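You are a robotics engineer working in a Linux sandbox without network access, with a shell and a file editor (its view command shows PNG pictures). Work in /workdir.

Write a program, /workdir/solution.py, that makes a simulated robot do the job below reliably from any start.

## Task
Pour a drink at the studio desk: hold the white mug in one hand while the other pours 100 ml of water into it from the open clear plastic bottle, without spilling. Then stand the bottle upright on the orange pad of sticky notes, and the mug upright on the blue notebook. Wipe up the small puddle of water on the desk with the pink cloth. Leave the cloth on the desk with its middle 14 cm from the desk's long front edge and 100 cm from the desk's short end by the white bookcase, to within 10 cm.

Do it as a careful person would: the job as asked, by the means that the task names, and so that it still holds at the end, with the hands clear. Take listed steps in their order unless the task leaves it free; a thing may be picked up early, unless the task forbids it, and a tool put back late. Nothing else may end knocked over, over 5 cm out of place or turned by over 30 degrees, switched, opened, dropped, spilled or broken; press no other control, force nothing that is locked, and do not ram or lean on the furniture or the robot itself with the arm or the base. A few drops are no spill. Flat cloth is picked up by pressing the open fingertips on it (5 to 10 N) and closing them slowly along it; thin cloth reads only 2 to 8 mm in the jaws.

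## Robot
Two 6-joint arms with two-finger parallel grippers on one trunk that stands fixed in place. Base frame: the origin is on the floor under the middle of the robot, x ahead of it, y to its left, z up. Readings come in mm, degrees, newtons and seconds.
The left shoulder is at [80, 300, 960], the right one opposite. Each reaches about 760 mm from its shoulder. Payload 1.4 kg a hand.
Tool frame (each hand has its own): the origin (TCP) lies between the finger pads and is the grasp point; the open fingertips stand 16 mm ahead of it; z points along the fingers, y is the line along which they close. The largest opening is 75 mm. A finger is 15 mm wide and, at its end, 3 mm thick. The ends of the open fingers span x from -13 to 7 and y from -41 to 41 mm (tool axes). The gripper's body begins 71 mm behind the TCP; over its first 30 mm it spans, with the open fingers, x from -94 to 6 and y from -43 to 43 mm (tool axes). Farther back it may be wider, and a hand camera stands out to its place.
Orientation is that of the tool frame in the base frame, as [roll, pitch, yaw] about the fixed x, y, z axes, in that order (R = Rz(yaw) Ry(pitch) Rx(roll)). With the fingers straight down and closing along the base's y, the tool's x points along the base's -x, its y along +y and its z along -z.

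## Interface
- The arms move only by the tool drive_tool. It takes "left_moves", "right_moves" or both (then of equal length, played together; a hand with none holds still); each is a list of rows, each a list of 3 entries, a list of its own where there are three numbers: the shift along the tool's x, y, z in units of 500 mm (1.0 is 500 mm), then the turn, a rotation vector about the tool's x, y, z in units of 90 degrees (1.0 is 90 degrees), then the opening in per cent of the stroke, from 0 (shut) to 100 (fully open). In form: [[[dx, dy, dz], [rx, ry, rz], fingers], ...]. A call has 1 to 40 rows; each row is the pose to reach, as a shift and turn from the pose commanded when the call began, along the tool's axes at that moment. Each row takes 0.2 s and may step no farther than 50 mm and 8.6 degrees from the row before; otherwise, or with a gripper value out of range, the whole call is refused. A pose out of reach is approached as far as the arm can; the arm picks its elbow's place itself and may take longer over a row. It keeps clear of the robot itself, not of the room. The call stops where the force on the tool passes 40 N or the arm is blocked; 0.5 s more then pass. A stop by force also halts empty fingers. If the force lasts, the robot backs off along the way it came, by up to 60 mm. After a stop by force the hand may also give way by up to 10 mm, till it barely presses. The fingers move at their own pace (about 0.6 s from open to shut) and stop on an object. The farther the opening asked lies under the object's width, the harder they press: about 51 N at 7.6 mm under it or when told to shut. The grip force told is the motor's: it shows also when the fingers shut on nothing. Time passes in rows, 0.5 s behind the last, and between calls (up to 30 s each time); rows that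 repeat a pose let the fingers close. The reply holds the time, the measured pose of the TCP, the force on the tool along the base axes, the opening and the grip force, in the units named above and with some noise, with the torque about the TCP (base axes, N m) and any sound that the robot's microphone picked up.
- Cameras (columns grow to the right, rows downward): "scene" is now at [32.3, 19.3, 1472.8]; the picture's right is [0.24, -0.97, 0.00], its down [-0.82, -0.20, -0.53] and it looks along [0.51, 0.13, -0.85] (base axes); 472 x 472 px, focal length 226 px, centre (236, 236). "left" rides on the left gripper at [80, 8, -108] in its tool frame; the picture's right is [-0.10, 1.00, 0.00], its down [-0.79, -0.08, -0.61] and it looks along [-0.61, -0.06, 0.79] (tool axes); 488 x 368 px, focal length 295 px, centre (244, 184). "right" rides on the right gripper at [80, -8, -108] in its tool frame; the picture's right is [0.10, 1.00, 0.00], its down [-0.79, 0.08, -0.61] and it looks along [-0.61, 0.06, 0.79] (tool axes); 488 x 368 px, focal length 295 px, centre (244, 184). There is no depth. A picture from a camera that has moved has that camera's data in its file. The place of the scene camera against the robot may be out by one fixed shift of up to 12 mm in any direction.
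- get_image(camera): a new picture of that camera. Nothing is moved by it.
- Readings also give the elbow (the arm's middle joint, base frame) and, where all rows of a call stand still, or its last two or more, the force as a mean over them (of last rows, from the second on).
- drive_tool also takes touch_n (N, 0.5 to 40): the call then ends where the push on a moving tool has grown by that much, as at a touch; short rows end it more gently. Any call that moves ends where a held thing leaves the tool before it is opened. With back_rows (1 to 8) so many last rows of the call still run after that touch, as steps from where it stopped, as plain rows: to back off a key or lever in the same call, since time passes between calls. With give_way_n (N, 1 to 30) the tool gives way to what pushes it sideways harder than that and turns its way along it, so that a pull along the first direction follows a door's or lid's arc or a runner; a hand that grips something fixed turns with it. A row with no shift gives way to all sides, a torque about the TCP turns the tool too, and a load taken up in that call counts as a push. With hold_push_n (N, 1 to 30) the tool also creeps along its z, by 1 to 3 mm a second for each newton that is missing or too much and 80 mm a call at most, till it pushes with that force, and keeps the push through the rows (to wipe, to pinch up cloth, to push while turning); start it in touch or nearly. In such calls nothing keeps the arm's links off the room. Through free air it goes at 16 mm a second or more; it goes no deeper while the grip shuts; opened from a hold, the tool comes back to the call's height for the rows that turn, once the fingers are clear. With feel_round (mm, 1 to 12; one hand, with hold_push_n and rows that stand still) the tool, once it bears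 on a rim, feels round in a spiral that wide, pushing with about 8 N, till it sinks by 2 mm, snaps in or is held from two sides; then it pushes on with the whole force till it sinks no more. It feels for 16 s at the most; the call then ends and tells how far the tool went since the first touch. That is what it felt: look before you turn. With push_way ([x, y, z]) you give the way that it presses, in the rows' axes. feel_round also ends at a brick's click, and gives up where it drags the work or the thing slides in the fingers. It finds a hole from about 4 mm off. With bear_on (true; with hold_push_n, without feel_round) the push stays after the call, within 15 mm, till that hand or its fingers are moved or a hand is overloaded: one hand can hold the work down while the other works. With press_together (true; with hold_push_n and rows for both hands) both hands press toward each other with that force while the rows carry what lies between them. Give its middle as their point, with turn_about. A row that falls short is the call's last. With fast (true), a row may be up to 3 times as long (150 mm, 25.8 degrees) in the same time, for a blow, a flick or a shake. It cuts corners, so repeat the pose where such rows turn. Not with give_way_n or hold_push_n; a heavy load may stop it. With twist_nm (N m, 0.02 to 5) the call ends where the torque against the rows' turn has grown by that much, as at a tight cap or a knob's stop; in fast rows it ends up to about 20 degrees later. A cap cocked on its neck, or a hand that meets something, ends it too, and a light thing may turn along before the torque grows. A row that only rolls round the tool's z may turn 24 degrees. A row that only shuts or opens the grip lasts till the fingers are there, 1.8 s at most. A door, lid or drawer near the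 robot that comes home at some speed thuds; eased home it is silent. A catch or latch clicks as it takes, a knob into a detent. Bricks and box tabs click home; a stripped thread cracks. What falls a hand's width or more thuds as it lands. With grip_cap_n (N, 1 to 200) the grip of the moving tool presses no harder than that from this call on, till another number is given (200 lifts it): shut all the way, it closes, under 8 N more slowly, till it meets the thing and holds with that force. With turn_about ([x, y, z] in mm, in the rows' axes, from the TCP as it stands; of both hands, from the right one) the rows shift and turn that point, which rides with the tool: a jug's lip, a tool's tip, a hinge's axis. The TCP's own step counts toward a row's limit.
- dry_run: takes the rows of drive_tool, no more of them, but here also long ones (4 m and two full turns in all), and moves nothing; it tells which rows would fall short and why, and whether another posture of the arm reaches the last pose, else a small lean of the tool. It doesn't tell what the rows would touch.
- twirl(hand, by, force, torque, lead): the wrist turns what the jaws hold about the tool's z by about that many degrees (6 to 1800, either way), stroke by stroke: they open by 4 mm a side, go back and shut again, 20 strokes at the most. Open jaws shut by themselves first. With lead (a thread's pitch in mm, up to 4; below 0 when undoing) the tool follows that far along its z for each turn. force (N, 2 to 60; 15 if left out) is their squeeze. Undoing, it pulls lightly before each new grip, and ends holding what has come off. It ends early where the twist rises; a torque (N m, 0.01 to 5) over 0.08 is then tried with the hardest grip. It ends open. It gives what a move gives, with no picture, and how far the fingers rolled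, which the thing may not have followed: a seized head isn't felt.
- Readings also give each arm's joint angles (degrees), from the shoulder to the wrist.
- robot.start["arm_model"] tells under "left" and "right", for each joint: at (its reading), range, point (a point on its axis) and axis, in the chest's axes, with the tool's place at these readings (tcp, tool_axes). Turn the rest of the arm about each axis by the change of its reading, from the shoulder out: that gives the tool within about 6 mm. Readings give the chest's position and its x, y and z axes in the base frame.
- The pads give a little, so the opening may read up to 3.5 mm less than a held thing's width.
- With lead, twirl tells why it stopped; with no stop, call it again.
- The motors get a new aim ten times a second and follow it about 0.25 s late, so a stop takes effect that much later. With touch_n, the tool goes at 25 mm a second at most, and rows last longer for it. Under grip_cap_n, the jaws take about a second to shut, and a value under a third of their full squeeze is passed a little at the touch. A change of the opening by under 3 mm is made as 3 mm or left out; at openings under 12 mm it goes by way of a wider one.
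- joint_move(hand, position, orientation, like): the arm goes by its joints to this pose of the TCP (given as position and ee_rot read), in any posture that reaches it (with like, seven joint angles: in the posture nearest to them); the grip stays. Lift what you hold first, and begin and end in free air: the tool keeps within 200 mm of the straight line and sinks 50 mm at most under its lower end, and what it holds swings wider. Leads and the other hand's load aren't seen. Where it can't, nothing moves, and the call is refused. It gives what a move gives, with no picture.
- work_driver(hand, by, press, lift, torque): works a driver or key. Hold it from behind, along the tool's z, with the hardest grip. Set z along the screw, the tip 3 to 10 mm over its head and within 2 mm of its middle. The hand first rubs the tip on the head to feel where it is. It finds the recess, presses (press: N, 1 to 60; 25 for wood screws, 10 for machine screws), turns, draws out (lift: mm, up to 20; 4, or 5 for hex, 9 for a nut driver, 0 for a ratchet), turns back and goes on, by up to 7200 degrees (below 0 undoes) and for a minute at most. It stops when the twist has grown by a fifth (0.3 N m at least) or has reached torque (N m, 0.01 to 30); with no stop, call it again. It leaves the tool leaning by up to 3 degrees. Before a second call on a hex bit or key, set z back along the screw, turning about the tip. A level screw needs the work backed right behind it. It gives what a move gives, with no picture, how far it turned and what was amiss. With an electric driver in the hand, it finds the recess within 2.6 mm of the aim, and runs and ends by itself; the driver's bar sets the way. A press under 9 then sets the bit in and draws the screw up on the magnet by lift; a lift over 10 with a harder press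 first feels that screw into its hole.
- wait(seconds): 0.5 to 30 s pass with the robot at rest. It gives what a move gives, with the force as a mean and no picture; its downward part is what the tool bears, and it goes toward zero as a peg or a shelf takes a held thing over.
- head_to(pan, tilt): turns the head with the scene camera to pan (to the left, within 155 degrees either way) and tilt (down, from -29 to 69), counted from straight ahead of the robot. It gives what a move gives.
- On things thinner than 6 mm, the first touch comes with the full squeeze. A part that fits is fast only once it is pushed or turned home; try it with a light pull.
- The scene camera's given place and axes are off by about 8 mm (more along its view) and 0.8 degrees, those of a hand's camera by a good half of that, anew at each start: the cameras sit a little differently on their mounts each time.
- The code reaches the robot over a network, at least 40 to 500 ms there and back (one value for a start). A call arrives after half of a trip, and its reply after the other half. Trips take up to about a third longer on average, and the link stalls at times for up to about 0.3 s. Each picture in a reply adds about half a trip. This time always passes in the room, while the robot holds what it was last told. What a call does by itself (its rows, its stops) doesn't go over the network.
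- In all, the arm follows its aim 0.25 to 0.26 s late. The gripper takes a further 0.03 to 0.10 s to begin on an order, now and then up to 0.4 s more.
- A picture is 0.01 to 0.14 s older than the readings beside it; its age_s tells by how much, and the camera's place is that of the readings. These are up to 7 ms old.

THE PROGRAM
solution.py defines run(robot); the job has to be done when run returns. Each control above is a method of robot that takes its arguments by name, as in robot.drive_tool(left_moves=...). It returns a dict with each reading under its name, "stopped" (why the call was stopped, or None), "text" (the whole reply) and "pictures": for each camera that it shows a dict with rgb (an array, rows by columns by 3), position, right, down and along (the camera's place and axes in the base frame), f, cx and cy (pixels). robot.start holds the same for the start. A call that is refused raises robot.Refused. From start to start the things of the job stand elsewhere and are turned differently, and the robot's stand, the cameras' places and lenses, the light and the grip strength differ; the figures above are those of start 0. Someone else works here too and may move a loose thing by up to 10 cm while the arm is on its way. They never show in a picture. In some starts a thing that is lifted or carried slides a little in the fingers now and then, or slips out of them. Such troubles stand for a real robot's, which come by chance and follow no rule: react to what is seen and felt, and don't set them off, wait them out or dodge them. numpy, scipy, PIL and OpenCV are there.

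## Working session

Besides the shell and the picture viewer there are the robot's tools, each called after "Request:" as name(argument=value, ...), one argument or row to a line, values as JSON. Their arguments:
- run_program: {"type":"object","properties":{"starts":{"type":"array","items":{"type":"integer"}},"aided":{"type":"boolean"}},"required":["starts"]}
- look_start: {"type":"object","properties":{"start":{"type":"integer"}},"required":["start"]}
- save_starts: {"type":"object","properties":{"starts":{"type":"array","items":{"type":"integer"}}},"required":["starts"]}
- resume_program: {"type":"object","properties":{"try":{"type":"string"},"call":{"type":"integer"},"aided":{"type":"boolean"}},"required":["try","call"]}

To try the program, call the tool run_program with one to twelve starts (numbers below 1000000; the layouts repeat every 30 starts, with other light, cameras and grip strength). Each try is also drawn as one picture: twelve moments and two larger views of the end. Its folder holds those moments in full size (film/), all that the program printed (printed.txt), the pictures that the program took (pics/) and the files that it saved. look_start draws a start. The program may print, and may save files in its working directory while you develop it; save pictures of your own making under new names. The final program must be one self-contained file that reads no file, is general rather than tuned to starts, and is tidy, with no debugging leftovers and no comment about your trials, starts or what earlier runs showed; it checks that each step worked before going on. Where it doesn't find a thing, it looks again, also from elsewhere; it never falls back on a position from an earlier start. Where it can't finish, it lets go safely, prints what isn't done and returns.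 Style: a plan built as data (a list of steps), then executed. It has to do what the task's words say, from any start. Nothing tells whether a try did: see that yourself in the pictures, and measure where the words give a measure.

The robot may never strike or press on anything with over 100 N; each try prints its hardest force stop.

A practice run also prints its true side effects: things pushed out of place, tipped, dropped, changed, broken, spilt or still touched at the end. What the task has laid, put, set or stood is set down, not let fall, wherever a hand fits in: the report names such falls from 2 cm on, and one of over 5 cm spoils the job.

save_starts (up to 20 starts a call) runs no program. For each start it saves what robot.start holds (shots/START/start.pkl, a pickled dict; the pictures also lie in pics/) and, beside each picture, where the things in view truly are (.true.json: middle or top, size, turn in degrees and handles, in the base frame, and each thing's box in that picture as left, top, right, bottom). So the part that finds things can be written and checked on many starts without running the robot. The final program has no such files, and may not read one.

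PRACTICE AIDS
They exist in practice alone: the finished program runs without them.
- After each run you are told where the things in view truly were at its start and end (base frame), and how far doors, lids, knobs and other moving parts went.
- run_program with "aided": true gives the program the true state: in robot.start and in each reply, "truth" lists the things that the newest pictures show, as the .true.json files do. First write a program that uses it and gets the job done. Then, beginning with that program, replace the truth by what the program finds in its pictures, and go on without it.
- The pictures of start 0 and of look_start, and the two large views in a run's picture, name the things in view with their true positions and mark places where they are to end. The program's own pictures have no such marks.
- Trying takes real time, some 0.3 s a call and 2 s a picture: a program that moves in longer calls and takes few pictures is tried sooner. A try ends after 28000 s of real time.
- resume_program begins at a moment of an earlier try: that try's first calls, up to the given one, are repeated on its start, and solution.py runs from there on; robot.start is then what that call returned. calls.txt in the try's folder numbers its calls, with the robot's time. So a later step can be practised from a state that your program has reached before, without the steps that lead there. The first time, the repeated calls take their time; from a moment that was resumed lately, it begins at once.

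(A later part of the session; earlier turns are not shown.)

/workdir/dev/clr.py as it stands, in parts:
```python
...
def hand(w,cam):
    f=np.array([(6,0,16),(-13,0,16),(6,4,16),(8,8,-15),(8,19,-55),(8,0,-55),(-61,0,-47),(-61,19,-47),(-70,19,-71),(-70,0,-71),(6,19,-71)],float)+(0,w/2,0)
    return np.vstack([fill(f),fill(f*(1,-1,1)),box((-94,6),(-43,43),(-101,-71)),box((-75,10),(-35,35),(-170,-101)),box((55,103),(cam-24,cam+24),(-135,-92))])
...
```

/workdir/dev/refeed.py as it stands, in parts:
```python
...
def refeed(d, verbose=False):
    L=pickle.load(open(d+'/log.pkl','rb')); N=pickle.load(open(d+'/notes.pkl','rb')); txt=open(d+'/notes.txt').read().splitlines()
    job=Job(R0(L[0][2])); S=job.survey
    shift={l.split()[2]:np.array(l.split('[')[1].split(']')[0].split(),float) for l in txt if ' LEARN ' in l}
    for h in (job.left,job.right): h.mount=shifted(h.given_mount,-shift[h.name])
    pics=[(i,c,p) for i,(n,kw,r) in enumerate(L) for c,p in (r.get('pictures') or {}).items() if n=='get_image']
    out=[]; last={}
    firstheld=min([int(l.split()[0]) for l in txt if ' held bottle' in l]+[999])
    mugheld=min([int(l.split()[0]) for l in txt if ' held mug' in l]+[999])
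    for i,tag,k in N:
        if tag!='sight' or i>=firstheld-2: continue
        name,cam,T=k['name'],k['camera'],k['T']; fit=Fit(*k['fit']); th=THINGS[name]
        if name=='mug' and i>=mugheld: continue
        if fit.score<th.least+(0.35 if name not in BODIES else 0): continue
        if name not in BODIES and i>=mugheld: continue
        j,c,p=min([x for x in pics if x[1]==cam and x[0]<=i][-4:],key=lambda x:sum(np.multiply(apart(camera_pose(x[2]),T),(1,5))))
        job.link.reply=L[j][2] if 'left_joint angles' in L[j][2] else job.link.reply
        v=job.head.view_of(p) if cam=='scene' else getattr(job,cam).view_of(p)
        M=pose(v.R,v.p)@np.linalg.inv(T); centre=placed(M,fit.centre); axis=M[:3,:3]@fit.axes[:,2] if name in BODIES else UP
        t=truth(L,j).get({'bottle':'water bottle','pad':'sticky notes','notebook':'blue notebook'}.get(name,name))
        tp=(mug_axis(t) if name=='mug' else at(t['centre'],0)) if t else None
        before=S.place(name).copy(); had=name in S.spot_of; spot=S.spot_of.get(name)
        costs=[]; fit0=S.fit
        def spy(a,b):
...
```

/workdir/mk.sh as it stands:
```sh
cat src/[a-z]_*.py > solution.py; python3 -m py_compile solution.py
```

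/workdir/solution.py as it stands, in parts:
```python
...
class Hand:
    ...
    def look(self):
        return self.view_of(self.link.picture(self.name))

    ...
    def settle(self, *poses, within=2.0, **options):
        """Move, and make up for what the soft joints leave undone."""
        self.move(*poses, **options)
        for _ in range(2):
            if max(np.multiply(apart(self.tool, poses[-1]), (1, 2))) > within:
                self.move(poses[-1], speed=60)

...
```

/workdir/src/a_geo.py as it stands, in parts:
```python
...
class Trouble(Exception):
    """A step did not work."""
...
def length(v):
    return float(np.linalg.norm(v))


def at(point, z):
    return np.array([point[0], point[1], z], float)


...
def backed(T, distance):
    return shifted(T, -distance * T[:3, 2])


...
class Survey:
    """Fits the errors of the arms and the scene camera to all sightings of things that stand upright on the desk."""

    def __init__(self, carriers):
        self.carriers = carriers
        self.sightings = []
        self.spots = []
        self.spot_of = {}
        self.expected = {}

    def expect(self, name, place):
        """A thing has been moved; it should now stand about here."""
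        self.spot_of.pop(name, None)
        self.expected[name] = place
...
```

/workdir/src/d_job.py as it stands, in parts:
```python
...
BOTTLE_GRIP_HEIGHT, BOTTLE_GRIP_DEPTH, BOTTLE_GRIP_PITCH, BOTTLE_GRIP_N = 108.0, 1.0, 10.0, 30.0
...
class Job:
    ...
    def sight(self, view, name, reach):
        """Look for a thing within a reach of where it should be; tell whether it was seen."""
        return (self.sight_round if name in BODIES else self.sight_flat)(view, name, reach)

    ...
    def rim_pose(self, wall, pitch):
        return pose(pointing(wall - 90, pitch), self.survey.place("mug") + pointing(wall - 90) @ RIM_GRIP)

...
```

```bash
cd /workdir && python3 - <<'E'
s=open('dev/refeed.py').read()
s=s.replace("[-4:],key","[-3 if i in learn else -1:],key").replace("    out=[]; last={}","    out=[]; last={}; learn=[int(l.split()[0]) for l in txt if ' LEARN ' in l]")
open('dev/refeed.py','w').write(s)
E
python3 dev/refeed.py; grep -c NEW runs/01[567]*/notes.txt | tr '\n' ' '
```

```text
365
s/015_start5 24 mug left gap 9 shift 9 real 25 dist 194  [-9.7 11. ]
s/015_start5 28 mug left gap 926 shift 80 real 63 dist 227 NEW [ 1.8 -1.8]
s/015_start5 85 bottle right gap 8 shift 8 real 0 dist 229  [0.2 3.7]
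/016_start21 19 bottle left gap 8 shift 9 real 0 dist 562  [-7.6  0.7]
/016_start21 29 mug left gap 1885 shift 89 real 90 dist 329 NEW [-1.1 -2.3]
s/016_start7 11 bottle right gap 9 shift 1 real 0 dist 441  [-3.2 -2.3]
/017_start18 19 bottle left gap 12 shift 9 real 0 dist 499  [-8.3 -1.6]
/017_start22 24 mug left gap 304 shift 61 real 73 dist 223 NEW [-11.7 -10.7]
/017_start22 28 mug left gap 88 shift 30 real 16 dist 321 NEW [ 1.1 -2.3]
/017_start22 48 bottle right gap 8 shift 17 real 0 dist 299  [-10.2  -0.4]
/017_start25 48 bottle right gap 8 shift 9 real 0 dist 232  [-3.1  2. ]
s/017_start9 30 mug left gap 983 shift 77 real 76 dist 213 NEW [-2.5 -1.1]
s/017_start9 39 mug left gap 16 shift 7 real 0 dist 181 NEW [-10.4   1.5]
s/017_start9 43 mug left gap 21 shift 10 real 0 dist 172 NEW [-0.2 -2.7]
s/017_start9 103 bottle right gap 11 shift 8 real 0 dist 437  [-3.   0.7]
024_start110 42 bottle right gap 24 shift 22 real 0 dist 300 NEW [ 9.2 -6. ]
024_start110 48 bottle right gap 20 shift 19 real 0 dist 522 NEW [-14.2  -1.1]
024_start110 51 bottle right gap 17 shift 22 real 0 dist 303 NEW [ 7.3 -5.4]
024_start110 57 bottle right gap 16 shift 17 real 0 dist 520 NEW [-12.9  -1. ]
024_start110 59 bottle right gap 17 shift 21 real 0 dist 303 NEW [ 8.6 -2.4]
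024_start110 65 bottle right gap 19 shift 18 real 0 dist 521 NEW [-14.5  -0.9]
024_start110 67 bottle right gap 16 shift 21 real 0 dist 303 NEW [ 6.6 -2.6]
024_start110 73 bottle right gap 15 shift 15 real 0 dist 521 NEW [-13.1   0.1]
024_start110 75 bottle right gap 17 shift 21 real 0 dist 304 NEW [ 8.3 -2.2]
024_start110 81 bottle right gap 16 shift 16 real 0 dist 520 NEW [-13.1  -1.4]
024_start110 83 bottle right gap 16 shift 21 real 0 dist 302 NEW [ 8.3 -2.3]
024_start110 89 bottle right gap 14 shift 16 real 0 dist 520  [-2.9 -0.1]
024_start110 93 bottle right gap 13 shift 8 real 0 dist 233  [-0.1  0.4]
runs/015_start11/notes.txt:4 runs/015_start13/notes.txt:4 runs/015_start2/notes.txt:4 runs/015_start5/notes.txt:6 runs/016_start21/notes.txt:5 runs/016_start3/notes.txt:4 runs/016_start7/notes.txt:5 runs/016_start8/notes.txt:4 runs/017_start18/notes.txt:5 runs/017_start22/notes.txt:6 runs/017_start23/notes.txt:5 runs/017_start25/notes.txt:4 runs/017_start26/notes.txt:4 runs/017_start4/notes.txt:5 runs/017_start6/notes.txt:4 runs/017_start9/notes.txt:10 
```

```bash
cd /workdir && grep -n "14.0" src/a_geo.py; sed -n 292,314p src/d_job.py; sed -n 354,374p src/d_job.py; sed -n 116,132p src/d_job.py
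```

```text
211:        choices = [(new, self.spots + [at(centre, level)], 14.0)]
    def pinch_mug(self):
        hand = self.left
        self.locate("mug")
        wall, pitch = self.rim_grasp()
        note("GRASP", wall, pitch, HANDLE_WAYS[np.argmax(self.handle)])
        hand.way_out = [hand.downward(at(backed(self.rim_pose(wall, pitch), 60)[:3, 3], 985), wall - 90)]
        hand.swing(hand.way_out[0])
        for back in (60, 45, 45):
            rim = self.survey.place("mug")
            hand.settle(backed(self.rim_pose(wall, pitch), back))
            if not self.sight(hand.look(), "mug", 130) or length(self.survey.place("mug") - rim) > 20:
                raise Trouble("the mug is no longer where it was")
            if back < 60 and length(self.survey.place("mug") - rim) < 3:
                break
        grasp = self.rim_pose(wall, pitch)
        hand.way_out.insert(0, backed(grasp, 45))
        hand.move(grasp, speed=70)
        rim, view = self.survey.place("mug"), hand.look()
        fit = THINGS["mug"].refine(view, rim, UP, 5, 2)
        note("at", hand.tool[:3, 3] - grasp[:3, 3], fit.score, fit.centre - rim)
        if fit.score < 0.4 or length(fit.centre - rim) > 12:
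            raise Trouble("the mug's rim is not between the fingers")
        hand.fingers(60, 45, 30, 22, 15, 0, 0, 0)
    def take_bottle(self):
        hand = self.right
        self.make_room("mug")
        self.sight(self.locate("bottle"), "pad", 130)
        for pitch, back, up in [(25, 130, 40), (BOTTLE_GRIP_PITCH, 100, 16)] + 2 * [(BOTTLE_GRIP_PITCH, 62, 10)]:
            place = self.survey.place("bottle")
            hand.way_out.insert(0, self.bottle_pose(pitch, back, up))
            hand.settle(hand.way_out[0], within=4 if back > 70 else 2)
            if not self.sight(hand.look(), "bottle", 130) or length(self.survey.place("bottle") - place) > 20:
                raise Trouble("the bottle is no longer where it was")
            if back < 70 and length(self.survey.place("bottle") - place) < 1.5:
                break
        place, grasp = self.survey.place("bottle"), self.bottle_pose(BOTTLE_GRIP_PITCH)
        hand.move(grasp, speed=60)
        view = hand.look()
        fit = THINGS["bottle"].refine(view, place, UP, 5, 2)
        keep("sight", name="bottle", fit=tuple(fit), T=pose(view.R, view.p), camera=hand.name)
        note("at", hand.tool[:3, 3] - grasp[:3, 3], fit.score, fit.centre - place, off("bottle", pose(np.eye(3), place)))
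        if fit.score < 0.35:
            raise Trouble("the bottle is not between the fingers")
        hand.fingers(*[0] * 8, grip_cap_n=BOTTLE_GRIP_N)
        back, pitch = (170, 60) if name == "bottle" else (90, 75)
        return pose(pointing(way, pitch), at(place - max(back, length(place - foot) - 430) * toward(way), 1010))

    def locate(self, name):
        """Find the mug or the bottle with its hand's camera; failing that, by way of the scene camera."""
        hand = self.hand_for[name]
        for aside in (0, 20, -20):
            hand.swing(self.lookout(name, aside))
            view = hand.look()
            if self.sight(view, name, 130):
                return view
            self.park(hand)
            self.sight(self.scene(), name, 400)
        raise Trouble(f"the {name} was not found")

    def look_round(self):
        self.park(self.left)
```

```bash
cd /workdir && python3 - <<'E'
s=open('src/a_geo.py').read()
s=s.replace("choices = [(new, self.spots + [at(centre, level)], 14.0)]","choices = [(new, self.spots + [at(centre, level)], self.PRICE_OF_MOVE)]")
s=s.replace('''that stand upright on the desk."""

    def __init__(self, carriers):''','''that stand upright on the desk."""

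    PRICE_OF_MOVE = 45.0

    def __init__(self, carriers):''')
open('src/a_geo.py','w').write(s)
s=open('src/d_job.py').read()
s=s.replace('''        for back in (60, 45, 45):
            rim = self.survey.place("mug")
            hand.settle(backed(self.rim_pose(wall, pitch), back))
            if not self.sight(hand.look(), "mug", 130) or length(self.survey.place("mug") - rim) > 20:
                raise Trouble("the mug is no longer where it was")
            if back < 60 and length(self.survey.place("mug") - rim) < 3:
                break
''','''        for back in (60, 45, 45, 45):
            hand.settle(backed(self.rim_pose(wall, pitch), back))
            if self.sight_again("mug") < 3 and back < 60:
                break
''')
s=s.replace('''+ 2 * [(BOTTLE_GRIP_PITCH, 62, 10)]:
            place = self.survey.place("bottle")
''','''+ 3 * [(BOTTLE_GRIP_PITCH, 62, 10)]:
''')
s=s.replace('''            if not self.sight(hand.look(), "bottle", 130) or length(self.survey.place("bottle") - place) > 20:
                raise Trouble("the bottle is no longer where it was")
            if back < 70 and length(self.survey.place("bottle") - place) < 1.5:
                break
''','''            if self.sight_again("bottle") < 1.5 and back < 70:
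                break
''')
s=s.replace('''        raise Trouble(f"the {name} was not found")

    def look_round(self):''','''        raise Trouble(f"the {name} was not found")

    def sight_again(self, name):
        """Look at the mug or the bottle on the way to it; tell by how much that has corrected its place."""
        place = self.survey.place(name)
        if not self.sight(self.hand_for[name].look(), name, 130) or length(self.survey.place(name) - place) > 35:
            raise Trouble(f"the {name} is no longer where it was")
        return length(self.survey.place(name) - place)

    def look_round(self):''')
open('src/d_job.py','w').write(s)
E
sh mk.sh; grep -n "sight_again\|PRICE" solution.py; python3 dev/refeed.py
```

```text
187:    PRICE_OF_MOVE = 45.0
213:        choices = [(new, self.spots + [at(centre, level)], self.PRICE_OF_MOVE)]
1028:    def sight_again(self, name):
1205:            if self.sight_again("mug") < 3 and back < 60:
1262:            if self.sight_again("bottle") < 1.5 and back < 70:
365
s/015_start5 24 mug left gap 9 shift 9 real 25 dist 194  [-9.7 11. ]
s/015_start5 28 mug left gap 926 shift 80 real 63 dist 227 NEW [ 1.8 -1.8]
s/015_start5 85 bottle right gap 8 shift 8 real 0 dist 229  [0.2 3.7]
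/016_start21 19 bottle left gap 8 shift 9 real 0 dist 562  [-7.6  0.7]
/016_start21 29 mug left gap 1885 shift 89 real 90 dist 329 NEW [-1.1 -2.3]
s/016_start7 11 bottle right gap 9 shift 1 real 0 dist 441  [-3.2 -2.3]
/017_start18 19 bottle left gap 12 shift 9 real 0 dist 499  [-8.3 -1.6]
/017_start22 24 mug left gap 304 shift 61 real 73 dist 223 NEW [-11.7 -10.7]
/017_start22 28 mug left gap 88 shift 30 real 16 dist 321 NEW [ 1.1 -2.3]
/017_start22 48 bottle right gap 8 shift 17 real 0 dist 299  [-10.2  -0.4]
/017_start25 48 bottle right gap 8 shift 9 real 0 dist 232  [-3.1  2. ]
s/017_start9 30 mug left gap 983 shift 77 real 76 dist 213 NEW [-2.5 -1.1]
s/017_start9 39 mug left gap 16 shift 7 real 0 dist 181  [-5.3 -0.7]
s/017_start9 43 mug left gap 9 shift 6 real 0 dist 172  [-3.  -1.8]
s/017_start9 103 bottle right gap 10 shift 8 real 0 dist 437  [-2.3  0.7]
024_start110 42 bottle right gap 24 shift 22 real 0 dist 300  [-12.1   1. ]
```

Request:
run_program(
  starts=[125,128,129,131,133,142,143,145,146,140,123,149],
  aided=false,
)

```text
start 125: the program ran to its end; ended at 413 s after 223 calls; force stops 0; side effects: none; picture: runs/025_start125/film.png
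truly, at the start (base frame, mm): mug middle [394.0, -42.0, 797.0], turned -141.0 degrees; water bottle middle [581.0, -140.0, 856.0], turned -21.0 degrees; sticky notes middle [725.0, -317.0, 755.0], turned -109.0 degrees; blue notebook middle [289.0, 152.0, 758.0], turned 114.0 degrees; pink microfibre cloth middle [481.0, 558.0, 756.0], its own corners [[393.0, 487.0, 752.0], [403.0, 483.0, 754.0], [404.0, 483.0, 757.0], [399.0, 498.0, 763.0]], 28% lying open; desk side leaf top [750.0, -269.0, 750.0], turned -45.0 degrees; ratchet screwdriver middle [259.0, 363.0, 768.0], turned -123.0 degrees; notebook cover middle [289.0, 152.0, 767.0], turned to -0.0 degrees (shut 0.0, open 178.0); bit case lid middle [255.0, 445.0, 763.0], turned to -0.0 degrees (shut 0.0, open 150.0); bit case middle [255.0, 445.0, 756.0], turned -72.0 degrees; knob controller middle [199.0, 583.0, 832.0], turned -46.0 degrees; controller stand middle [207.0, 586.0, 820.0], turned -45.0 degrees; lid middle [693.0, -42.0, 756.0], turned -45.0 degrees; marker pen middle [792.0, 226.0, 759.0], turned 43.0 degrees; battery charger middle [735.0, 57.0, 765.0], turned -45.0 degrees
truly, at the end (base frame, mm): mug middle [277.0, 143.0, 815.0], turned -119.0 degrees; water bottle middle [725.0, -318.0, 866.0], turned -39.0 degrees; sticky notes middle [725.0, -317.0, 755.0], turned -109.0 degrees; blue notebook middle [289.0, 152.0, 758.0], turned 113.0 degrees; pink microfibre cloth middle [458.0, 17.0, 766.0], its own corners [[361.0, -23.0, 754.0], [377.0, -43.0, 758.0], [379.0, -50.0, 759.0], [379.0, -42.0, 784.0]], 19% lying open; desk side leaf top [750.0, -269.0, 750.0], turned -45.0 degrees; controller plug middle [273.0, 561.0, 856.0], turned 44.0 degrees; fourth encoder knob middle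 [243.0, 573.0, 870.0], turned to -0.0 degrees (shut -140.0, open 140.0); eighth encoder knob middle [226.0, 557.0, 856.0], turned to -0.0 degrees (shut -140.0, open 140.0); bit case lid middle [255.0, 445.0, 763.0], turned to -0.0 degrees (shut 0.0, open 150.0); bit case middle [255.0, 445.0, 756.0], turned -72.0 degrees; knob controller middle [199.0, 583.0, 832.0], turned -46.0 degrees; ratchet screwdriver middle [259.0, 363.0, 768.0], turned -123.0 degrees; spare lead plug middle [399.0, 542.0, 753.0], turned 61.0 degrees; controller stand middle [207.0, 586.0, 820.0], turned -45.0 degrees; controller cord middle [421.0, 645.0, 778.0]
truly, parts that move: notebook cover turns from 0 (shut) to 178 (open) degrees: -0 at the start, -0 to -0 on the way, -0 at the end; bit case lid turns from 0 (shut) to 150 (open) degrees: -0 at the start, -0 to -0 on the way, -0 at the end; backslash key slides from 0 (shut) to 1 (open) mm: -0 at the start, -0 to -0 on the way, -0 at the end; delete key slides from 0 (shut) to 1 (open) mm: -0 at the start, -0 to -0 on the way, -0 at the end; enter key slides from 0 (shut) to 1 (open) mm: -0 at the start, -0 to -0 on the way, -0 at the end; fourth encoder knob turns from -140 (shut) to 140 (open) degrees: -0 at the start, -0 to -0 on the way, -0 at the end; eighth encoder knob turns from -140 (shut) to 140 (open) degrees: -0 at the start, -0 to -0 on the way, -0 at the end; twelfth encoder knob turns from -140 (shut) to 140 (open) degrees: -0 at the start, -0 to -0 on the way, -0 at the end
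33 pour 100 ml into the mug: the left arm stopped: stopped in row 7 (left hand): the held thing left the tool; the commanded pose is now the measured one
223 Done; the mug holds about 104 ml.

start 128: the program ran to its end; ended at 410 s after 215 calls; force stops 0; side effects: none; picture: runs/025_start128/film.png
truly, at the start (base frame, mm): mug middle [465.0, 79.0, 797.0], turned 57.0 degrees; water bottle middle [524.0, -46.0, 856.0], turned 80.0 degrees; sticky notes middle [645.0, -98.0, 755.0], turned 76.0 degrees; blue notebook middle [335.0, 235.0, 758.0], turned 16.0 degrees; pink microfibre cloth middle [481.0, 629.0, 756.0], its own corners [[393.0, 558.0, 752.0], [403.0, 554.0, 754.0], [404.0, 554.0, 757.0], [399.0, 569.0, 763.0]], 28% lying open; desk side leaf top [750.0, -198.0, 750.0], turned -45.0 degrees; notebook cover middle [335.0, 235.0, 767.0], turned to -0.0 degrees (shut 0.0, open 178.0); ratchet screwdriver middle [259.0, 434.0, 768.0], turned -123.0 degrees; battery charger middle [735.0, 127.0, 765.0], turned -45.0 degrees; charger switch middle [723.0, 83.0, 775.0], slid to 0.0 (shut 0.0, open 10.0); knob controller middle [199.0, 654.0, 832.0], turned -46.0 degrees; marker pen middle [792.0, 297.0, 759.0], turned 43.0 degrees; controller stand middle [207.0, 656.0, 820.0], turned -45.0 degrees; lid middle [693.0, 28.0, 756.0], turned -45.0 degrees; battery charger plug middle [787.0, 179.0, 760.0], turned -45.0 degrees
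truly, at the end (base frame, mm): mug middle [332.0, 245.0, 815.0], turned 100.0 degrees; water bottle middle [644.0, -101.0, 866.0], turned 70.0 degrees; sticky notes middle [645.0, -98.0, 755.0], turned 76.0 degrees; blue notebook middle [335.0, 235.0, 758.0], turned 16.0 degrees; pink microfibre cloth middle [458.0, 83.0, 767.0], its own corners [[362.0, 72.0, 751.0], [368.0, 71.0, 757.0], [368.0, 66.0, 759.0], [375.0, 91.0, 766.0]], 18% lying open; desk side leaf top [750.0, -198.0, 750.0], turned -45.0 degrees; ratchet screwdriver middle [259.0, 434.0, 768.0], turned -123.0 degrees; bit case lid middle [255.0, 516.0, 763.0], turned to -0.0 degrees (shut 0.0, open 150.0); bit case middle [255.0, 516.0, 756.0], turned -72.0 degrees; notebook cover middle [335.0, 235.0, 767.0], turned to -0.0 degrees (shut 0.0, open 178.0); spare lead plug middle [399.0, 613.0, 753.0], turned 61.0 degrees; controller cord middle [421.0, 715.0, 778.0]
truly, parts that move: notebook cover turns from 0 (shut) to 178 (open) degrees: -0 at the start, -0 to -0 on the way, -0 at the end; charger switch slides from 0 (shut) to 10 (open) mm: 0 at the start, 0 to 0 on the way, 0 at the end; bit case lid turns from 0 (shut) to 150 (open) degrees: -0 at the start, -0 to -0 on the way, -0 at the end; fourth encoder knob turns from -140 (shut) to 140 (open) degrees: -0 at the start, -0 to -0 on the way, -0 at the end; eighth encoder knob turns from -140 (shut) to 140 (open) degrees: -0 at the start, -0 to -0 on the way, -0 at the end; twelfth encoder knob turns from -140 (shut) to 140 (open) degrees: -0 at the start, -0 to -0 on the way, -0 at the end; third encoder knob turns from -140 (shut) to 140 (open) degrees: -0 at the start, -0 to -0 on the way, -0 at the end; seventh encoder knob turns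 from -140 (shut) to 140 (open) degrees: -0 at the start, -0 to -0 on the way, -0 at the end
215 Done; the mug holds about 99 ml.

start 129: the program ran to its end; ended at 383 s after 228 calls; force stops 0; side effects: none; picture: runs/025_start129/film.png
truly, at the start (base frame, mm): mug middle [459.0, 45.0, 797.0], turned 175.0 degrees; water bottle middle [515.0, -80.0, 856.0], turned -81.0 degrees; sticky notes middle [629.0, -161.0, 755.0], turned 115.0 degrees; blue notebook middle [360.0, 181.0, 758.0], turned -51.0 degrees; pink microfibre cloth middle [481.0, 629.0, 756.0], its own corners [[393.0, 558.0, 752.0], [403.0, 554.0, 754.0], [404.0, 554.0, 757.0], [399.0, 569.0, 763.0]], 28% lying open; desk side leaf top [750.0, -198.0, 750.0], turned -45.0 degrees; notebook cover middle [361.0, 181.0, 767.0], turned to -0.0 degrees (shut 0.0, open 178.0); ratchet screwdriver middle [259.0, 434.0, 768.0], turned -123.0 degrees; battery charger middle [735.0, 127.0, 765.0], turned -45.0 degrees; charger switch middle [723.0, 83.0, 775.0], slid to 0.0 (shut 0.0, open 10.0); knob controller middle [199.0, 654.0, 832.0], turned -46.0 degrees; marker pen middle [792.0, 297.0, 759.0], turned 43.0 degrees; controller stand middle [207.0, 656.0, 820.0], turned -45.0 degrees; lid middle [693.0, 28.0, 756.0], turned -45.0 degrees
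truly, at the end (base frame, mm): mug middle [344.0, 184.0, 815.0], turned -178.0 degrees; water bottle middle [623.0, -158.0, 866.0], turned -92.0 degrees; sticky notes middle [629.0, -161.0, 755.0], turned 115.0 degrees; blue notebook middle [360.0, 181.0, 758.0], turned -51.0 degrees; pink microfibre cloth middle [461.0, 70.0, 767.0], its own corners [[368.0, 45.0, 751.0], [374.0, 43.0, 757.0], [375.0, 39.0, 761.0], [377.0, 61.0, 771.0]], 18% lying open; desk side leaf top [750.0, -198.0, 750.0], turned -45.0 degrees; ratchet screwdriver middle [259.0, 434.0, 768.0], turned -123.0 degrees; bit case lid middle [255.0, 516.0, 763.0], turned to -0.0 degrees (shut 0.0, open 150.0); bit case middle [255.0, 516.0, 756.0], turned -72.0 degrees; spare lead plug middle [399.0, 613.0, 753.0], turned 61.0 degrees; notebook cover middle [361.0, 181.0, 767.0], turned to -0.0 degrees (shut 0.0, open 178.0); controller cord middle [421.0, 715.0, 778.0]
truly, parts that move: notebook cover turns from 0 (shut) to 178 (open) degrees: -0 at the start, -0 to -0 on the way, -0 at the end; charger switch slides from 0 (shut) to 10 (open) mm: 0 at the start, 0 to 0 on the way, 0 at the end; bit case lid turns from 0 (shut) to 150 (open) degrees: -0 at the start, -0 to -0 on the way, -0 at the end; tape record key slides from 0 (shut) to 4 (open) mm: -0 at the start, -0 to -0 on the way, -0 at the end; tape play key slides from 0 (shut) to 4 (open) mm: -0 at the start, -0 to -0 on the way, -0 at the end; tape rewind key slides from 0 (shut) to 4 (open) mm: -0 at the start, -0 to -0 on the way, -0 at the end; fourteenth encoder knob turns from -140 (shut) to 140 (open) degrees: -0 at the start, -0 to -0 on the way, -0 at the end; fourth encoder knob turns from -140 (shut) to 140 (open) degrees: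 -0 at the start, -0 to -0 on the way, -0 at the end
228 Done; the mug holds about 99 ml.

start 131: the program ran to its end; ended at 332 s after 210 calls; force stops 0; side effects: none; picture: runs/025_start131/film.png
truly, at the start (base frame, mm): mug middle [400.0, 91.0, 797.0], turned 47.0 degrees; water bottle middle [547.0, 52.0, 856.0], turned 125.0 degrees; sticky notes middle [594.0, -33.0, 755.0], turned -53.0 degrees; blue notebook middle [343.0, 260.0, 758.0], turned -50.0 degrees; desk side leaf top [750.0, -127.0, 750.0], turned -45.0 degrees; notebook cover middle [343.0, 260.0, 767.0], turned to -0.0 degrees (shut 0.0, open 178.0); ratchet screwdriver middle [259.0, 504.0, 768.0], turned -123.0 degrees; battery charger middle [735.0, 198.0, 765.0], turned -45.0 degrees; lid middle [693.0, 99.0, 756.0], turned -45.0 degrees; marker pen middle [792.0, 368.0, 759.0], turned 43.0 degrees; rechargeable cell middle [766.0, 118.0, 757.0], turned -59.0 degrees
truly, at the end (base frame, mm): mug middle [338.0, 278.0, 815.0], turned 104.0 degrees; water bottle middle [593.0, -32.0, 866.0], turned 109.0 degrees; sticky notes middle [594.0, -33.0, 755.0], turned -53.0 degrees; blue notebook middle [343.0, 260.0, 758.0], turned -50.0 degrees; pink microfibre cloth middle [469.0, 136.0, 767.0], its own corners [[381.0, 98.0, 751.0], [389.0, 90.0, 763.0], [389.0, 88.0, 772.0], [389.0, 105.0, 772.0]], 17% lying open; desk side leaf top [750.0, -127.0, 750.0], turned -45.0 degrees; ratchet screwdriver middle [259.0, 504.0, 768.0], turned -123.0 degrees; notebook cover middle [343.0, 260.0, 767.0], turned to -0.0 degrees (shut 0.0, open 178.0); bit case lid middle [255.0, 587.0, 763.0], turned to -0.0 degrees (shut 0.0, open 150.0); bit case middle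 [255.0, 587.0, 756.0], turned -72.0 degrees; spare lead plug middle [399.0, 684.0, 753.0], turned 60.0 degrees; controller cord middle [421.0, 786.0, 778.0]
truly, parts that move: notebook cover turns from 0 (shut) to 178 (open) degrees: -0 at the start, -0 to -0 on the way, -0 at the end; bit case lid turns from 0 (shut) to 150 (open) degrees: -0 at the start, -0 to -0 on the way, -0 at the end; twelfth encoder knob turns from -140 (shut) to 140 (open) degrees: -0 at the start, -0 to -0 on the way, -0 at the end; eighth encoder knob turns from -140 (shut) to 140 (open) degrees: -0 at the start, -0 to -0 on the way, -0 at the end; sixteenth encoder knob turns from -140 (shut) to 140 (open) degrees: -0 at the start, -0 to -0 on the way, -0 at the end; fourth encoder knob turns from -140 (shut) to 140 (open) degrees: -0 at the start, -0 to -0 on the way, -0 at the end; eleventh encoder knob turns from -140 (shut) to 140 (open) degrees: -0 at the start, -0 to -0 on the way, -0 at the end; charger switch slides from 0 (shut) to 10 (open) mm: 0 at the start, 0 to 0 on the way, 0 at the end
210 Done; the mug holds about 97 ml.

start 133: the program ran to its end; ended at 380 s after 230 calls; force stops 0; side effects: none; picture: runs/025_start133/film.png
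truly, at the start (base frame, mm): mug middle [504.0, -8.0, 797.0], turned -161.0 degrees; water bottle middle [549.0, -127.0, 856.0], turned 132.0 degrees; sticky notes middle [728.0, -124.0, 755.0], turned -135.0 degrees; blue notebook middle [342.0, 149.0, 758.0], turned 151.0 degrees; pink microfibre cloth middle [481.0, 558.0, 756.0], its own corners [[393.0, 487.0, 752.0], [403.0, 483.0, 754.0], [404.0, 483.0, 757.0], [399.0, 498.0, 763.0]], 28% lying open; desk side leaf top [750.0, -269.0, 750.0], turned -45.0 degrees; ratchet screwdriver middle [259.0, 363.0, 768.0], turned -123.0 degrees; notebook cover middle [342.0, 149.0, 767.0], turned to -0.0 degrees (shut 0.0, open 178.0); bit case lid middle [255.0, 445.0, 763.0], turned to -0.0 degrees (shut 0.0, open 150.0); knob controller middle [199.0, 583.0, 832.0], turned -46.0 degrees; controller stand middle [207.0, 586.0, 820.0], turned -45.0 degrees; lid middle [693.0, -42.0, 756.0], turned -45.0 degrees; marker pen middle [792.0, 226.0, 759.0], turned 43.0 degrees; battery charger middle [735.0, 57.0, 765.0], turned -45.0 degrees
truly, at the end (base frame, mm): mug middle [301.0, 161.0, 815.0], turned 178.0 degrees; water bottle middle [724.0, -125.0, 866.0], turned 125.0 degrees; sticky notes middle [728.0, -124.0, 755.0], turned -135.0 degrees; blue notebook middle [342.0, 149.0, 758.0], turned 151.0 degrees; pink microfibre cloth middle [489.0, -12.0, 766.0], its own corners [[398.0, -34.0, 751.0], [393.0, -42.0, 753.0], [393.0, -42.0, 756.0], [391.0, -18.0, 757.0]], 20% lying open; desk side leaf top [750.0, -269.0, 750.0], turned -45.0 degrees; controller plug middle [273.0, 561.0, 856.0], turned 44.0 degrees; fourth encoder knob middle [243.0, 573.0, 870.0], turned to -0.0 degrees (shut -140.0, open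 140.0); eighth encoder knob middle [226.0, 557.0, 856.0], turned to -0.0 degrees (shut -140.0, open 140.0); twelfth encoder knob middle [210.0, 542.0, 842.0], turned to -0.0 degrees (shut -140.0, open 140.0); bit case lid middle [255.0, 445.0, 763.0], turned to -0.0 degrees (shut 0.0, open 150.0); bit case middle [255.0, 445.0, 756.0], turned -72.0 degrees; knob controller middle [199.0, 583.0, 832.0], turned -46.0 degrees; ratchet screwdriver middle [259.0, 363.0, 768.0], turned -123.0 degrees; controller stand middle [207.0, 586.0, 820.0], turned -45.0 degrees; controller cord middle [421.0, 645.0, 778.0]
truly, parts that move: notebook cover turns from 0 (shut) to 178 (open) degrees: -0 at the start, -0 to -0 on the way, -0 at the end; bit case lid turns from 0 (shut) to 150 (open) degrees: -0 at the start, -0 to -0 on the way, -0 at the end; delete key slides from 0 (shut) to 1 (open) mm: -0 at the start, -0 to -0 on the way, -0 at the end; enter key slides from 0 (shut) to 1 (open) mm: -0 at the start, -0 to -0 on the way, -0 at the end; second shift key slides from 0 (shut) to 1 (open) mm: -0 at the start, -0 to -0 on the way, -0 at the end; fourth encoder knob turns from -140 (shut) to 140 (open) degrees: -0 at the start, -0 to -0 on the way, -0 at the end; eighth encoder knob turns from -140 (shut) to 140 (open) degrees: -0 at the start, -0 to -0 on the way, -0 at the end; charger switch slides from 0 (shut) to 10 (open) mm: 0 at the start, 0 to 0 on the way, 0 at the end
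230 Done; the mug holds about 100 ml.

start 142: the program ran to its end; ended at 404 s after 224 calls; force stops 0; side effects: none; picture: runs/025_start142/film.png
truly, at the start (base frame, mm): mug middle [513.0, 112.0, 797.0], turned 114.0 degrees; water bottle middle [720.0, -35.0, 856.0], turned 39.0 degrees; sticky notes middle [754.0, -186.0, 755.0], turned 129.0 degrees; blue notebook middle [343.0, 233.0, 758.0], turned -70.0 degrees; pink microfibre cloth middle [481.0, 629.0, 756.0], its own corners [[393.0, 558.0, 752.0], [403.0, 554.0, 754.0], [404.0, 554.0, 757.0], [399.0, 569.0, 763.0]], 28% lying open; desk side leaf top [750.0, -198.0, 750.0], turned -45.0 degrees; notebook cover middle [343.0, 233.0, 767.0], turned to -0.0 degrees (shut 0.0, open 178.0); ratchet screwdriver middle [259.0, 434.0, 768.0], turned -123.0 degrees; battery charger middle [735.0, 127.0, 765.0], turned -45.0 degrees; charger switch middle [723.0, 83.0, 775.0], slid to 0.0 (shut 0.0, open 10.0); knob controller middle [199.0, 654.0, 832.0], turned -46.0 degrees; marker pen middle [792.0, 297.0, 759.0], turned 43.0 degrees; controller stand middle [207.0, 656.0, 820.0], turned -45.0 degrees; lid middle [693.0, 28.0, 756.0], turned -45.0 degrees; second encoder knob middle [208.0, 680.0, 870.0], turned to -0.0 degrees (shut -140.0, open 140.0); first encoder knob middle [191.0, 698.0, 870.0], turned to -0.0 degrees (shut -140.0, open 140.0)
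truly, at the end (base frame, mm): mug middle [326.0, 256.0, 815.0], turned 105.0 degrees; water bottle middle [755.0, -184.0, 866.0], turned 24.0 degrees; sticky notes middle [755.0, -186.0, 755.0], turned 129.0 degrees; blue notebook middle [343.0, 233.0, 758.0], turned -71.0 degrees; pink microfibre cloth middle [456.0, 73.0, 767.0], its own corners [[359.0, 58.0, 751.0], [365.0, 53.0, 756.0], [365.0, 50.0, 758.0], [369.0, 68.0, 764.0]], 18% lying open; desk side leaf top [750.0, -198.0, 750.0], turned -45.0 degrees; ratchet screwdriver middle [259.0, 434.0, 768.0], turned -123.0 degrees; bit case lid middle [255.0, 516.0, 763.0], turned to -0.0 degrees (shut 0.0, open 150.0); bit case middle [255.0, 516.0, 756.0], turned -72.0 degrees; notebook cover middle [343.0, 233.0, 767.0], turned to -0.0 degrees (shut 0.0, open 178.0); spare lead plug middle [399.0, 613.0, 753.0], turned 61.0 degrees; controller stand middle [207.0, 656.0, 820.0], turned -45.0 degrees; controller cord middle [421.0, 715.0, 778.0]
truly, parts that move: notebook cover turns from 0 (shut) to 178 (open) degrees: -0 at the start, -0 to -0 on the way, -0 at the end; charger switch slides from 0 (shut) to 10 (open) mm: 0 at the start, 0 to 0 on the way, 0 at the end; second encoder knob turns from -140 (shut) to 140 (open) degrees: -0 at the start, -0 to -0 on the way, -0 at the end; first encoder knob turns from -140 (shut) to 140 (open) degrees: -0 at the start, -0 to -0 on the way, -0 at the end; bit case lid turns from 0 (shut) to 150 (open) degrees: -0 at the start, -0 to -0 on the way, -0 at the end; eighth encoder knob turns from -140 (shut) to 140 (open) degrees: -0 at the start, -0 to -0 on the way, -0 at the end; tape record key slides from 0 (shut) to 4 (open) mm: -0 at the start, -0 to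 -0 on the way, -0 at the end; tape play key slides from 0 (shut) to 4 (open) mm: -0 at the start, -0 to -0 on the way, -0 at the end
224 Done; the mug holds about 99 ml.

start 143: the program ran to its end; ended at 394 s after 244 calls; force stops 0; side effects: none; picture: runs/025_start143/film.png
truly, at the start (base frame, mm): mug middle [461.0, 1.0, 797.0], turned 70.0 degrees; water bottle middle [588.0, -206.0, 856.0], turned -152.0 degrees; sticky notes middle [795.0, -274.0, 755.0], turned -168.0 degrees; blue notebook middle [297.0, 124.0, 758.0], turned -174.0 degrees; pink microfibre cloth middle [481.0, 558.0, 756.0], its own corners [[393.0, 487.0, 752.0], [403.0, 483.0, 754.0], [404.0, 483.0, 757.0], [399.0, 498.0, 763.0]], 28% lying open; desk side leaf top [750.0, -269.0, 750.0], turned -45.0 degrees; ratchet screwdriver middle [259.0, 363.0, 768.0], turned -123.0 degrees; notebook cover middle [297.0, 124.0, 767.0], turned to -0.0 degrees (shut 0.0, open 178.0); bit case lid middle [255.0, 445.0, 763.0], turned to -0.0 degrees (shut 0.0, open 150.0); bit case middle [255.0, 445.0, 756.0], turned -72.0 degrees; eleventh encoder knob middle [193.0, 560.0, 842.0], turned to -0.0 degrees (shut -140.0, open 140.0); fifteenth encoder knob middle [177.0, 544.0, 828.0], turned to -0.0 degrees (shut -140.0, open 140.0); seventh encoder knob middle [209.0, 575.0, 856.0], turned to -0.0 degrees (shut -140.0, open 140.0); third encoder knob middle [225.0, 591.0, 870.0], turned to -0.0 degrees (shut -140.0, open 140.0); knob controller middle [199.0, 583.0, 832.0], turned -46.0 degrees; tenth encoder knob middle [175.0, 578.0, 842.0], turned to -0.0 degrees (shut -140.0, open 140.0)
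truly, at the end (base frame, mm): mug middle [297.0, 140.0, 815.0], turned 74.0 degrees; water bottle middle [792.0, -271.0, 866.0], turned -160.0 degrees; sticky notes middle [796.0, -274.0, 755.0], turned -168.0 degrees; blue notebook middle [297.0, 124.0, 758.0], turned -174.0 degrees; pink microfibre cloth middle [503.0, 18.0, 768.0], its own corners [[482.0, 119.0, 751.0], [459.0, 102.0, 751.0], [461.0, 104.0, 754.0], [470.0, 103.0, 765.0]], 19% lying open; desk side leaf top [750.0, -269.0, 750.0], turned -45.0 degrees; controller plug middle [273.0, 561.0, 856.0], turned 44.0 degrees; bit case lid middle [255.0, 445.0, 763.0], turned to -0.0 degrees (shut 0.0, open 150.0); bit case middle [255.0, 445.0, 756.0], turned -72.0 degrees; knob controller middle [199.0, 583.0, 832.0], turned -46.0 degrees; ratchet screwdriver middle [259.0, 363.0, 768.0], turned -123.0 degrees; spare lead plug middle [399.0, 542.0, 753.0], turned 61.0 degrees; controller stand middle [207.0, 586.0, 820.0], turned -45.0 degrees; controller cord middle [421.0, 645.0, 778.0]; notebook cover middle [297.0, 124.0, 767.0], turned to -0.0 degrees (shut 0.0, open 178.0)
truly, parts that move: notebook cover turns from 0 (shut) to 178 (open) degrees: -0 at the start, -0 to -0 on the way, -0 at the end; bit case lid turns from 0 (shut) to 150 (open) degrees: -0 at the start, -0 to -0 on the way, -0 at the end; eleventh encoder knob turns from -140 (shut) to 140 (open) degrees: -0 at the start, -0 to -0 on the way, -0 at the end; fifteenth encoder knob turns from -140 (shut) to 140 (open) degrees: -0 at the start, -0 to -0 on the way, -0 at the end; seventh encoder knob turns from -140 (shut) to 140 (open) degrees: -0 at the start, -0 to -0 on the way, -0 at the end; third encoder knob turns from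 -140 (shut) to 140 (open) degrees: -0 at the start, -0 to -0 on the way, -0 at the end; tenth encoder knob turns from -140 (shut) to 140 (open) degrees: -0 at the start, -0 to -0 on the way, -0 at the end; second encoder knob turns from -140 (shut) to 140 (open) degrees: -0 at the start, -0 to -0 on the way, -0 at the end
25 pour 100 ml into the mug: the mug is no longer where it was
244 Done; the mug holds about 99 ml.

start 145: the program ran to its end; ended at 394 s after 217 calls; force stops 0; side effects: none; picture: runs/025_start145/film.png
truly, at the start (base frame, mm): mug middle [527.0, 92.0, 797.0], turned 143.0 degrees; water bottle middle [596.0, -131.0, 856.0], turned 160.0 degrees; sticky notes middle [669.0, -216.0, 755.0], turned 76.0 degrees; blue notebook middle [331.0, 167.0, 758.0], turned -18.0 degrees; pink microfibre cloth middle [481.0, 558.0, 756.0], its own corners [[393.0, 487.0, 752.0], [403.0, 483.0, 754.0], [404.0, 483.0, 757.0], [399.0, 498.0, 763.0]], 28% lying open; desk side leaf top [750.0, -269.0, 750.0], turned -45.0 degrees; notebook cover middle [331.0, 167.0, 767.0], turned to -0.0 degrees (shut 0.0, open 178.0); ratchet screwdriver middle [259.0, 363.0, 768.0], turned -123.0 degrees; bit case lid middle [255.0, 445.0, 763.0], turned to -0.0 degrees (shut 0.0, open 150.0); bit case middle [255.0, 445.0, 756.0], turned -72.0 degrees; knob controller middle [199.0, 583.0, 832.0], turned -46.0 degrees; tenth encoder knob middle [175.0, 578.0, 842.0], turned to -0.0 degrees (shut -140.0, open 140.0); controller stand middle [207.0, 586.0, 820.0], turned -45.0 degrees; ninth encoder knob middle [158.0, 596.0, 842.0], turned to -0.0 degrees (shut -140.0, open 140.0); thirteenth encoder knob middle [142.0, 580.0, 828.0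], turned to -0.0 degrees (shut -140.0, open 140.0); fifth encoder knob middle [174.0, 611.0, 856.0], turned to -0.0 degrees (shut -140.0, open 140.0)
truly, at the end (base frame, mm): mug middle [314.0, 164.0, 815.0], turned -177.0 degrees; water bottle middle [668.0, -216.0, 866.0], turned 150.0 degrees; sticky notes middle [669.0, -216.0, 755.0], turned 76.0 degrees; blue notebook middle [331.0, 167.0, 758.0], turned -18.0 degrees; pink microfibre cloth middle [478.0, 19.0, 768.0], its own corners [[379.0, -4.0, 751.0], [386.0, -7.0, 758.0], [387.0, -5.0, 764.0], [390.0, 15.0, 776.0]], 18% lying open; desk side leaf top [750.0, -269.0, 750.0], turned -45.0 degrees; controller plug middle [273.0, 561.0, 856.0], turned 44.0 degrees; fourth encoder knob middle [243.0, 573.0, 870.0], turned to -0.0 degrees (shut -140.0, open 140.0); eighth encoder knob middle [226.0, 557.0, 856.0], turned to -0.0 degrees (shut -140.0, open 140.0); bit case lid middle [255.0, 445.0, 763.0], turned to -0.0 degrees (shut 0.0, open 150.0); bit case middle [255.0, 445.0, 756.0], turned -72.0 degrees; knob controller middle [199.0, 583.0, 832.0], turned -46.0 degrees; ratchet screwdriver middle [259.0, 363.0, 768.0], turned -123.0 degrees; spare lead plug middle [399.0, 542.0, 753.0], turned 61.0 degrees; controller stand middle [207.0, 586.0, 820.0], turned -45.0 degrees; controller cord middle [421.0, 645.0, 778.0]
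truly, parts that move: notebook cover turns from 0 (shut) to 178 (open) degrees: -0 at the start, -0 to -0 on the way, -0 at the end; bit case lid turns from 0 (shut) to 150 (open) degrees: -0 at the start, -0 to -0 on the way, -0 at the end; tenth encoder knob turns from -140 (shut) to 140 (open) degrees: -0 at the start, -0 to -0 on the way, -0 at the end; ninth encoder knob turns from -140 (shut) to 140 (open) degrees: -0 at the start, -0 to -0 on the way, -0 at the end; thirteenth encoder knob turns from -140 (shut) to 140 (open) degrees: -0 at the start, -0 to -0 on the way, -0 at the end; fifth encoder knob turns from -140 (shut) to 140 (open) degrees: -0 at the start, -0 to -0 on the way, -0 at the end; first encoder knob turns from -140 (shut) to 140 (open) degrees: -0 at the start, -0 to -0 on the way, -0 at the end; charger switch slides from 0 (shut) to 10 (open) mm: 0 at the start, 0 to 0 on the way, 0 at the end
217 Done; the mug holds about 100 ml.

start 146: the program ran to its end; ended at 551 s after 360 calls; force stops 0; side effects: sticky notes was pushed out of place; picture: runs/025_start146/film.png
truly, at the start (base frame, mm): mug middle [376.0, 82.0, 797.0], turned 53.0 degrees; water bottle middle [598.0, 77.0, 856.0], turned -148.0 degrees; sticky notes middle [695.0, -98.0, 755.0], turned 146.0 degrees; blue notebook middle [303.0, 234.0, 758.0], turned -42.0 degrees; pink microfibre cloth middle [481.0, 629.0, 756.0], its own corners [[393.0, 558.0, 752.0], [403.0, 554.0, 754.0], [404.0, 554.0, 757.0], [399.0, 569.0, 763.0]], 28% lying open; desk side leaf top [750.0, -198.0, 750.0], turned -45.0 degrees; notebook cover middle [303.0, 234.0, 767.0], turned to -0.0 degrees (shut 0.0, open 178.0); ratchet screwdriver middle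 [259.0, 434.0, 768.0], turned -123.0 degrees; knob controller middle [199.0, 654.0, 832.0], turned -46.0 degrees; battery charger middle [735.0, 127.0, 765.0], turned -45.0 degrees; charger switch middle [723.0, 83.0, 775.0], slid to 0.0 (shut 0.0, open 10.0); controller stand middle [207.0, 656.0, 820.0], turned -45.0 degrees; marker pen middle [792.0, 297.0, 759.0], turned 43.0 degrees; lid middle [693.0, 28.0, 756.0], turned -45.0 degrees
truly, at the end (base frame, mm): mug middle [375.0, 83.0, 797.0], turned 50.0 degrees; water bottle middle [683.0, -88.0, 856.0], turned -176.0 degrees; sticky notes middle [744.0, -123.0, 755.0], turned 143.0 degrees; blue notebook middle [303.0, 234.0, 758.0], turned -42.0 degrees; pink microfibre cloth middle [481.0, 629.0, 756.0], its own corners [[393.0, 558.0, 752.0], [403.0, 554.0, 754.0], [404.0, 554.0, 757.0], [399.0, 569.0, 763.0]], 28% lying open; lid middle [693.0, 28.0, 756.0], turned -45.0 degrees; ratchet screwdriver middle [259.0, 434.0, 768.0], turned -123.0 degrees; bit case lid middle [255.0, 516.0, 763.0], turned to -0.0 degrees (shut 0.0, open 150.0); bit case middle [255.0, 516.0, 756.0], turned -72.0 degrees; charger switch middle [723.0, 83.0, 775.0], slid to 0.0 (shut 0.0, open 10.0); notebook cover middle [303.0, 234.0, 767.0], turned to -0.0 degrees (shut 0.0, open 178.0); rechargeable cell middle [766.0, 47.0, 757.0], turned -59.0 degrees; rechargeable cell middle [813.0, -10.0, 757.0], turned -24.0 degrees; rechargeable cell middle [805.0, 32.0, 757.0], turned -39.0 degrees; battery charger middle [735.0, 127.0, 765.0], turned -45.0 degrees; tape record key middle [921.0, -96.0, 790.0], slid to -0.0 (shut 0.0, open 4.0)
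truly, parts that move: notebook cover turns from 0 (shut) to 178 (open) degrees: -0 at the start, -0 to -0 on the way, -0 at the end; charger switch slides from 0 (shut) to 10 (open) mm: 0 at the start, 0 to 0 on the way, 0 at the end; bit case lid turns from 0 (shut) to 150 (open) degrees: -0 at the start, -0 to -0 on the way, -0 at the end; fourth encoder knob turns from -140 (shut) to 140 (open) degrees: -0 at the start, -0 to -0 on the way, -0 at the end; eighth encoder knob turns from -140 (shut) to 140 (open) degrees: -0 at the start, -0 to -0 on the way, -0 at the end; twelfth encoder knob turns from -140 (shut) to 140 (open) degrees: -0 at the start, -0 to -0 on the way, -0 at the end; third encoder knob turns from -140 (shut) to 140 (open) degrees: -0 at the start, -0 to -0 on the way, -0 at the end; seventh encoder knob turns from -140 (shut) to 140 (open) degrees: -0 at the start, -0 to -0 on the way, -0 at the end
49 pour 100 ml into the mug: the right arm stopped: stopped in row 10 (right hand): the held thing left the tool; the commanded pose is now the measured one
84 pour 100 ml into the mug: the bottle's neck is not seen over the mug
96 pour 100 ml into the mug: the bottle's neck is not seen over the mug
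109 pour 100 ml into the mug: the bottle's neck is not seen over the mug
244 stand the bottle on the pad: the bottle does not stand well on the pad
256 stand the bottle on the pad: the bottle is not between the fingers
271 stand the bottle on the pad: the bottle is not between the fingers
285 stand the bottle on the pad: the bottle is not between the fingers
300 stand the bottle on the pad: the bottle is not between the fingers
316 stand the bottle on the pad: the bottle is not between the fingers
331 stand the bottle on the pad: the bottle is not between the fingers
347 stand the bottle on the pad: the bottle is not between the fingers
360 Not done: stand the bottle on the pad; stand the mug on the notebook; find the puddle; wipe up the puddle; leave the cloth in its place

start 140: the program ran to its end; ended at 398 s after 219 calls; force stops 0; side effects: none; picture: runs/025_start140/film.png
truly, at the start (base frame, mm): mug middle [483.0, 20.0, 797.0], turned 107.0 degrees; water bottle middle [760.0, -84.0, 856.0], turned 12.0 degrees; sticky notes middle [612.0, -190.0, 755.0], turned -64.0 degrees; blue notebook middle [358.0, 196.0, 758.0], turned 107.0 degrees; pink microfibre cloth middle [516.0, 594.0, 756.0], its own corners [[428.0, 523.0, 752.0], [438.0, 519.0, 754.0], [440.0, 519.0, 757.0], [434.0, 533.0, 763.0]], 28% lying open; desk side leaf top [785.0, -233.0, 750.0], turned -45.0 degrees; notebook cover middle [358.0, 197.0, 767.0], turned to -0.0 degrees (shut 0.0, open 178.0); ratchet screwdriver middle [295.0, 398.0, 768.0], turned -123.0 degrees; bit case lid middle [290.0, 481.0, 763.0], turned to -0.0 degrees (shut 0.0, open 150.0); bit case middle [290.0, 481.0, 756.0], turned -72.0 degrees; fifteenth encoder knob middle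 [212.0, 580.0, 828.0], turned to -0.0 degrees (shut -140.0, open 140.0); eleventh encoder knob middle [228.0, 595.0, 842.0], turned to -0.0 degrees (shut -140.0, open 140.0); seventh encoder knob middle [244.0, 611.0, 856.0], turned to -0.0 degrees (shut -140.0, open 140.0); third encoder knob middle [261.0, 626.0, 870.0], turned to -0.0 degrees (shut -140.0, open 140.0); knob controller middle [234.0, 618.0, 832.0], turned -46.0 degrees; fourteenth encoder knob middle [195.0, 598.0, 828.0], turned to -0.0 degrees (shut -140.0, open 140.0)
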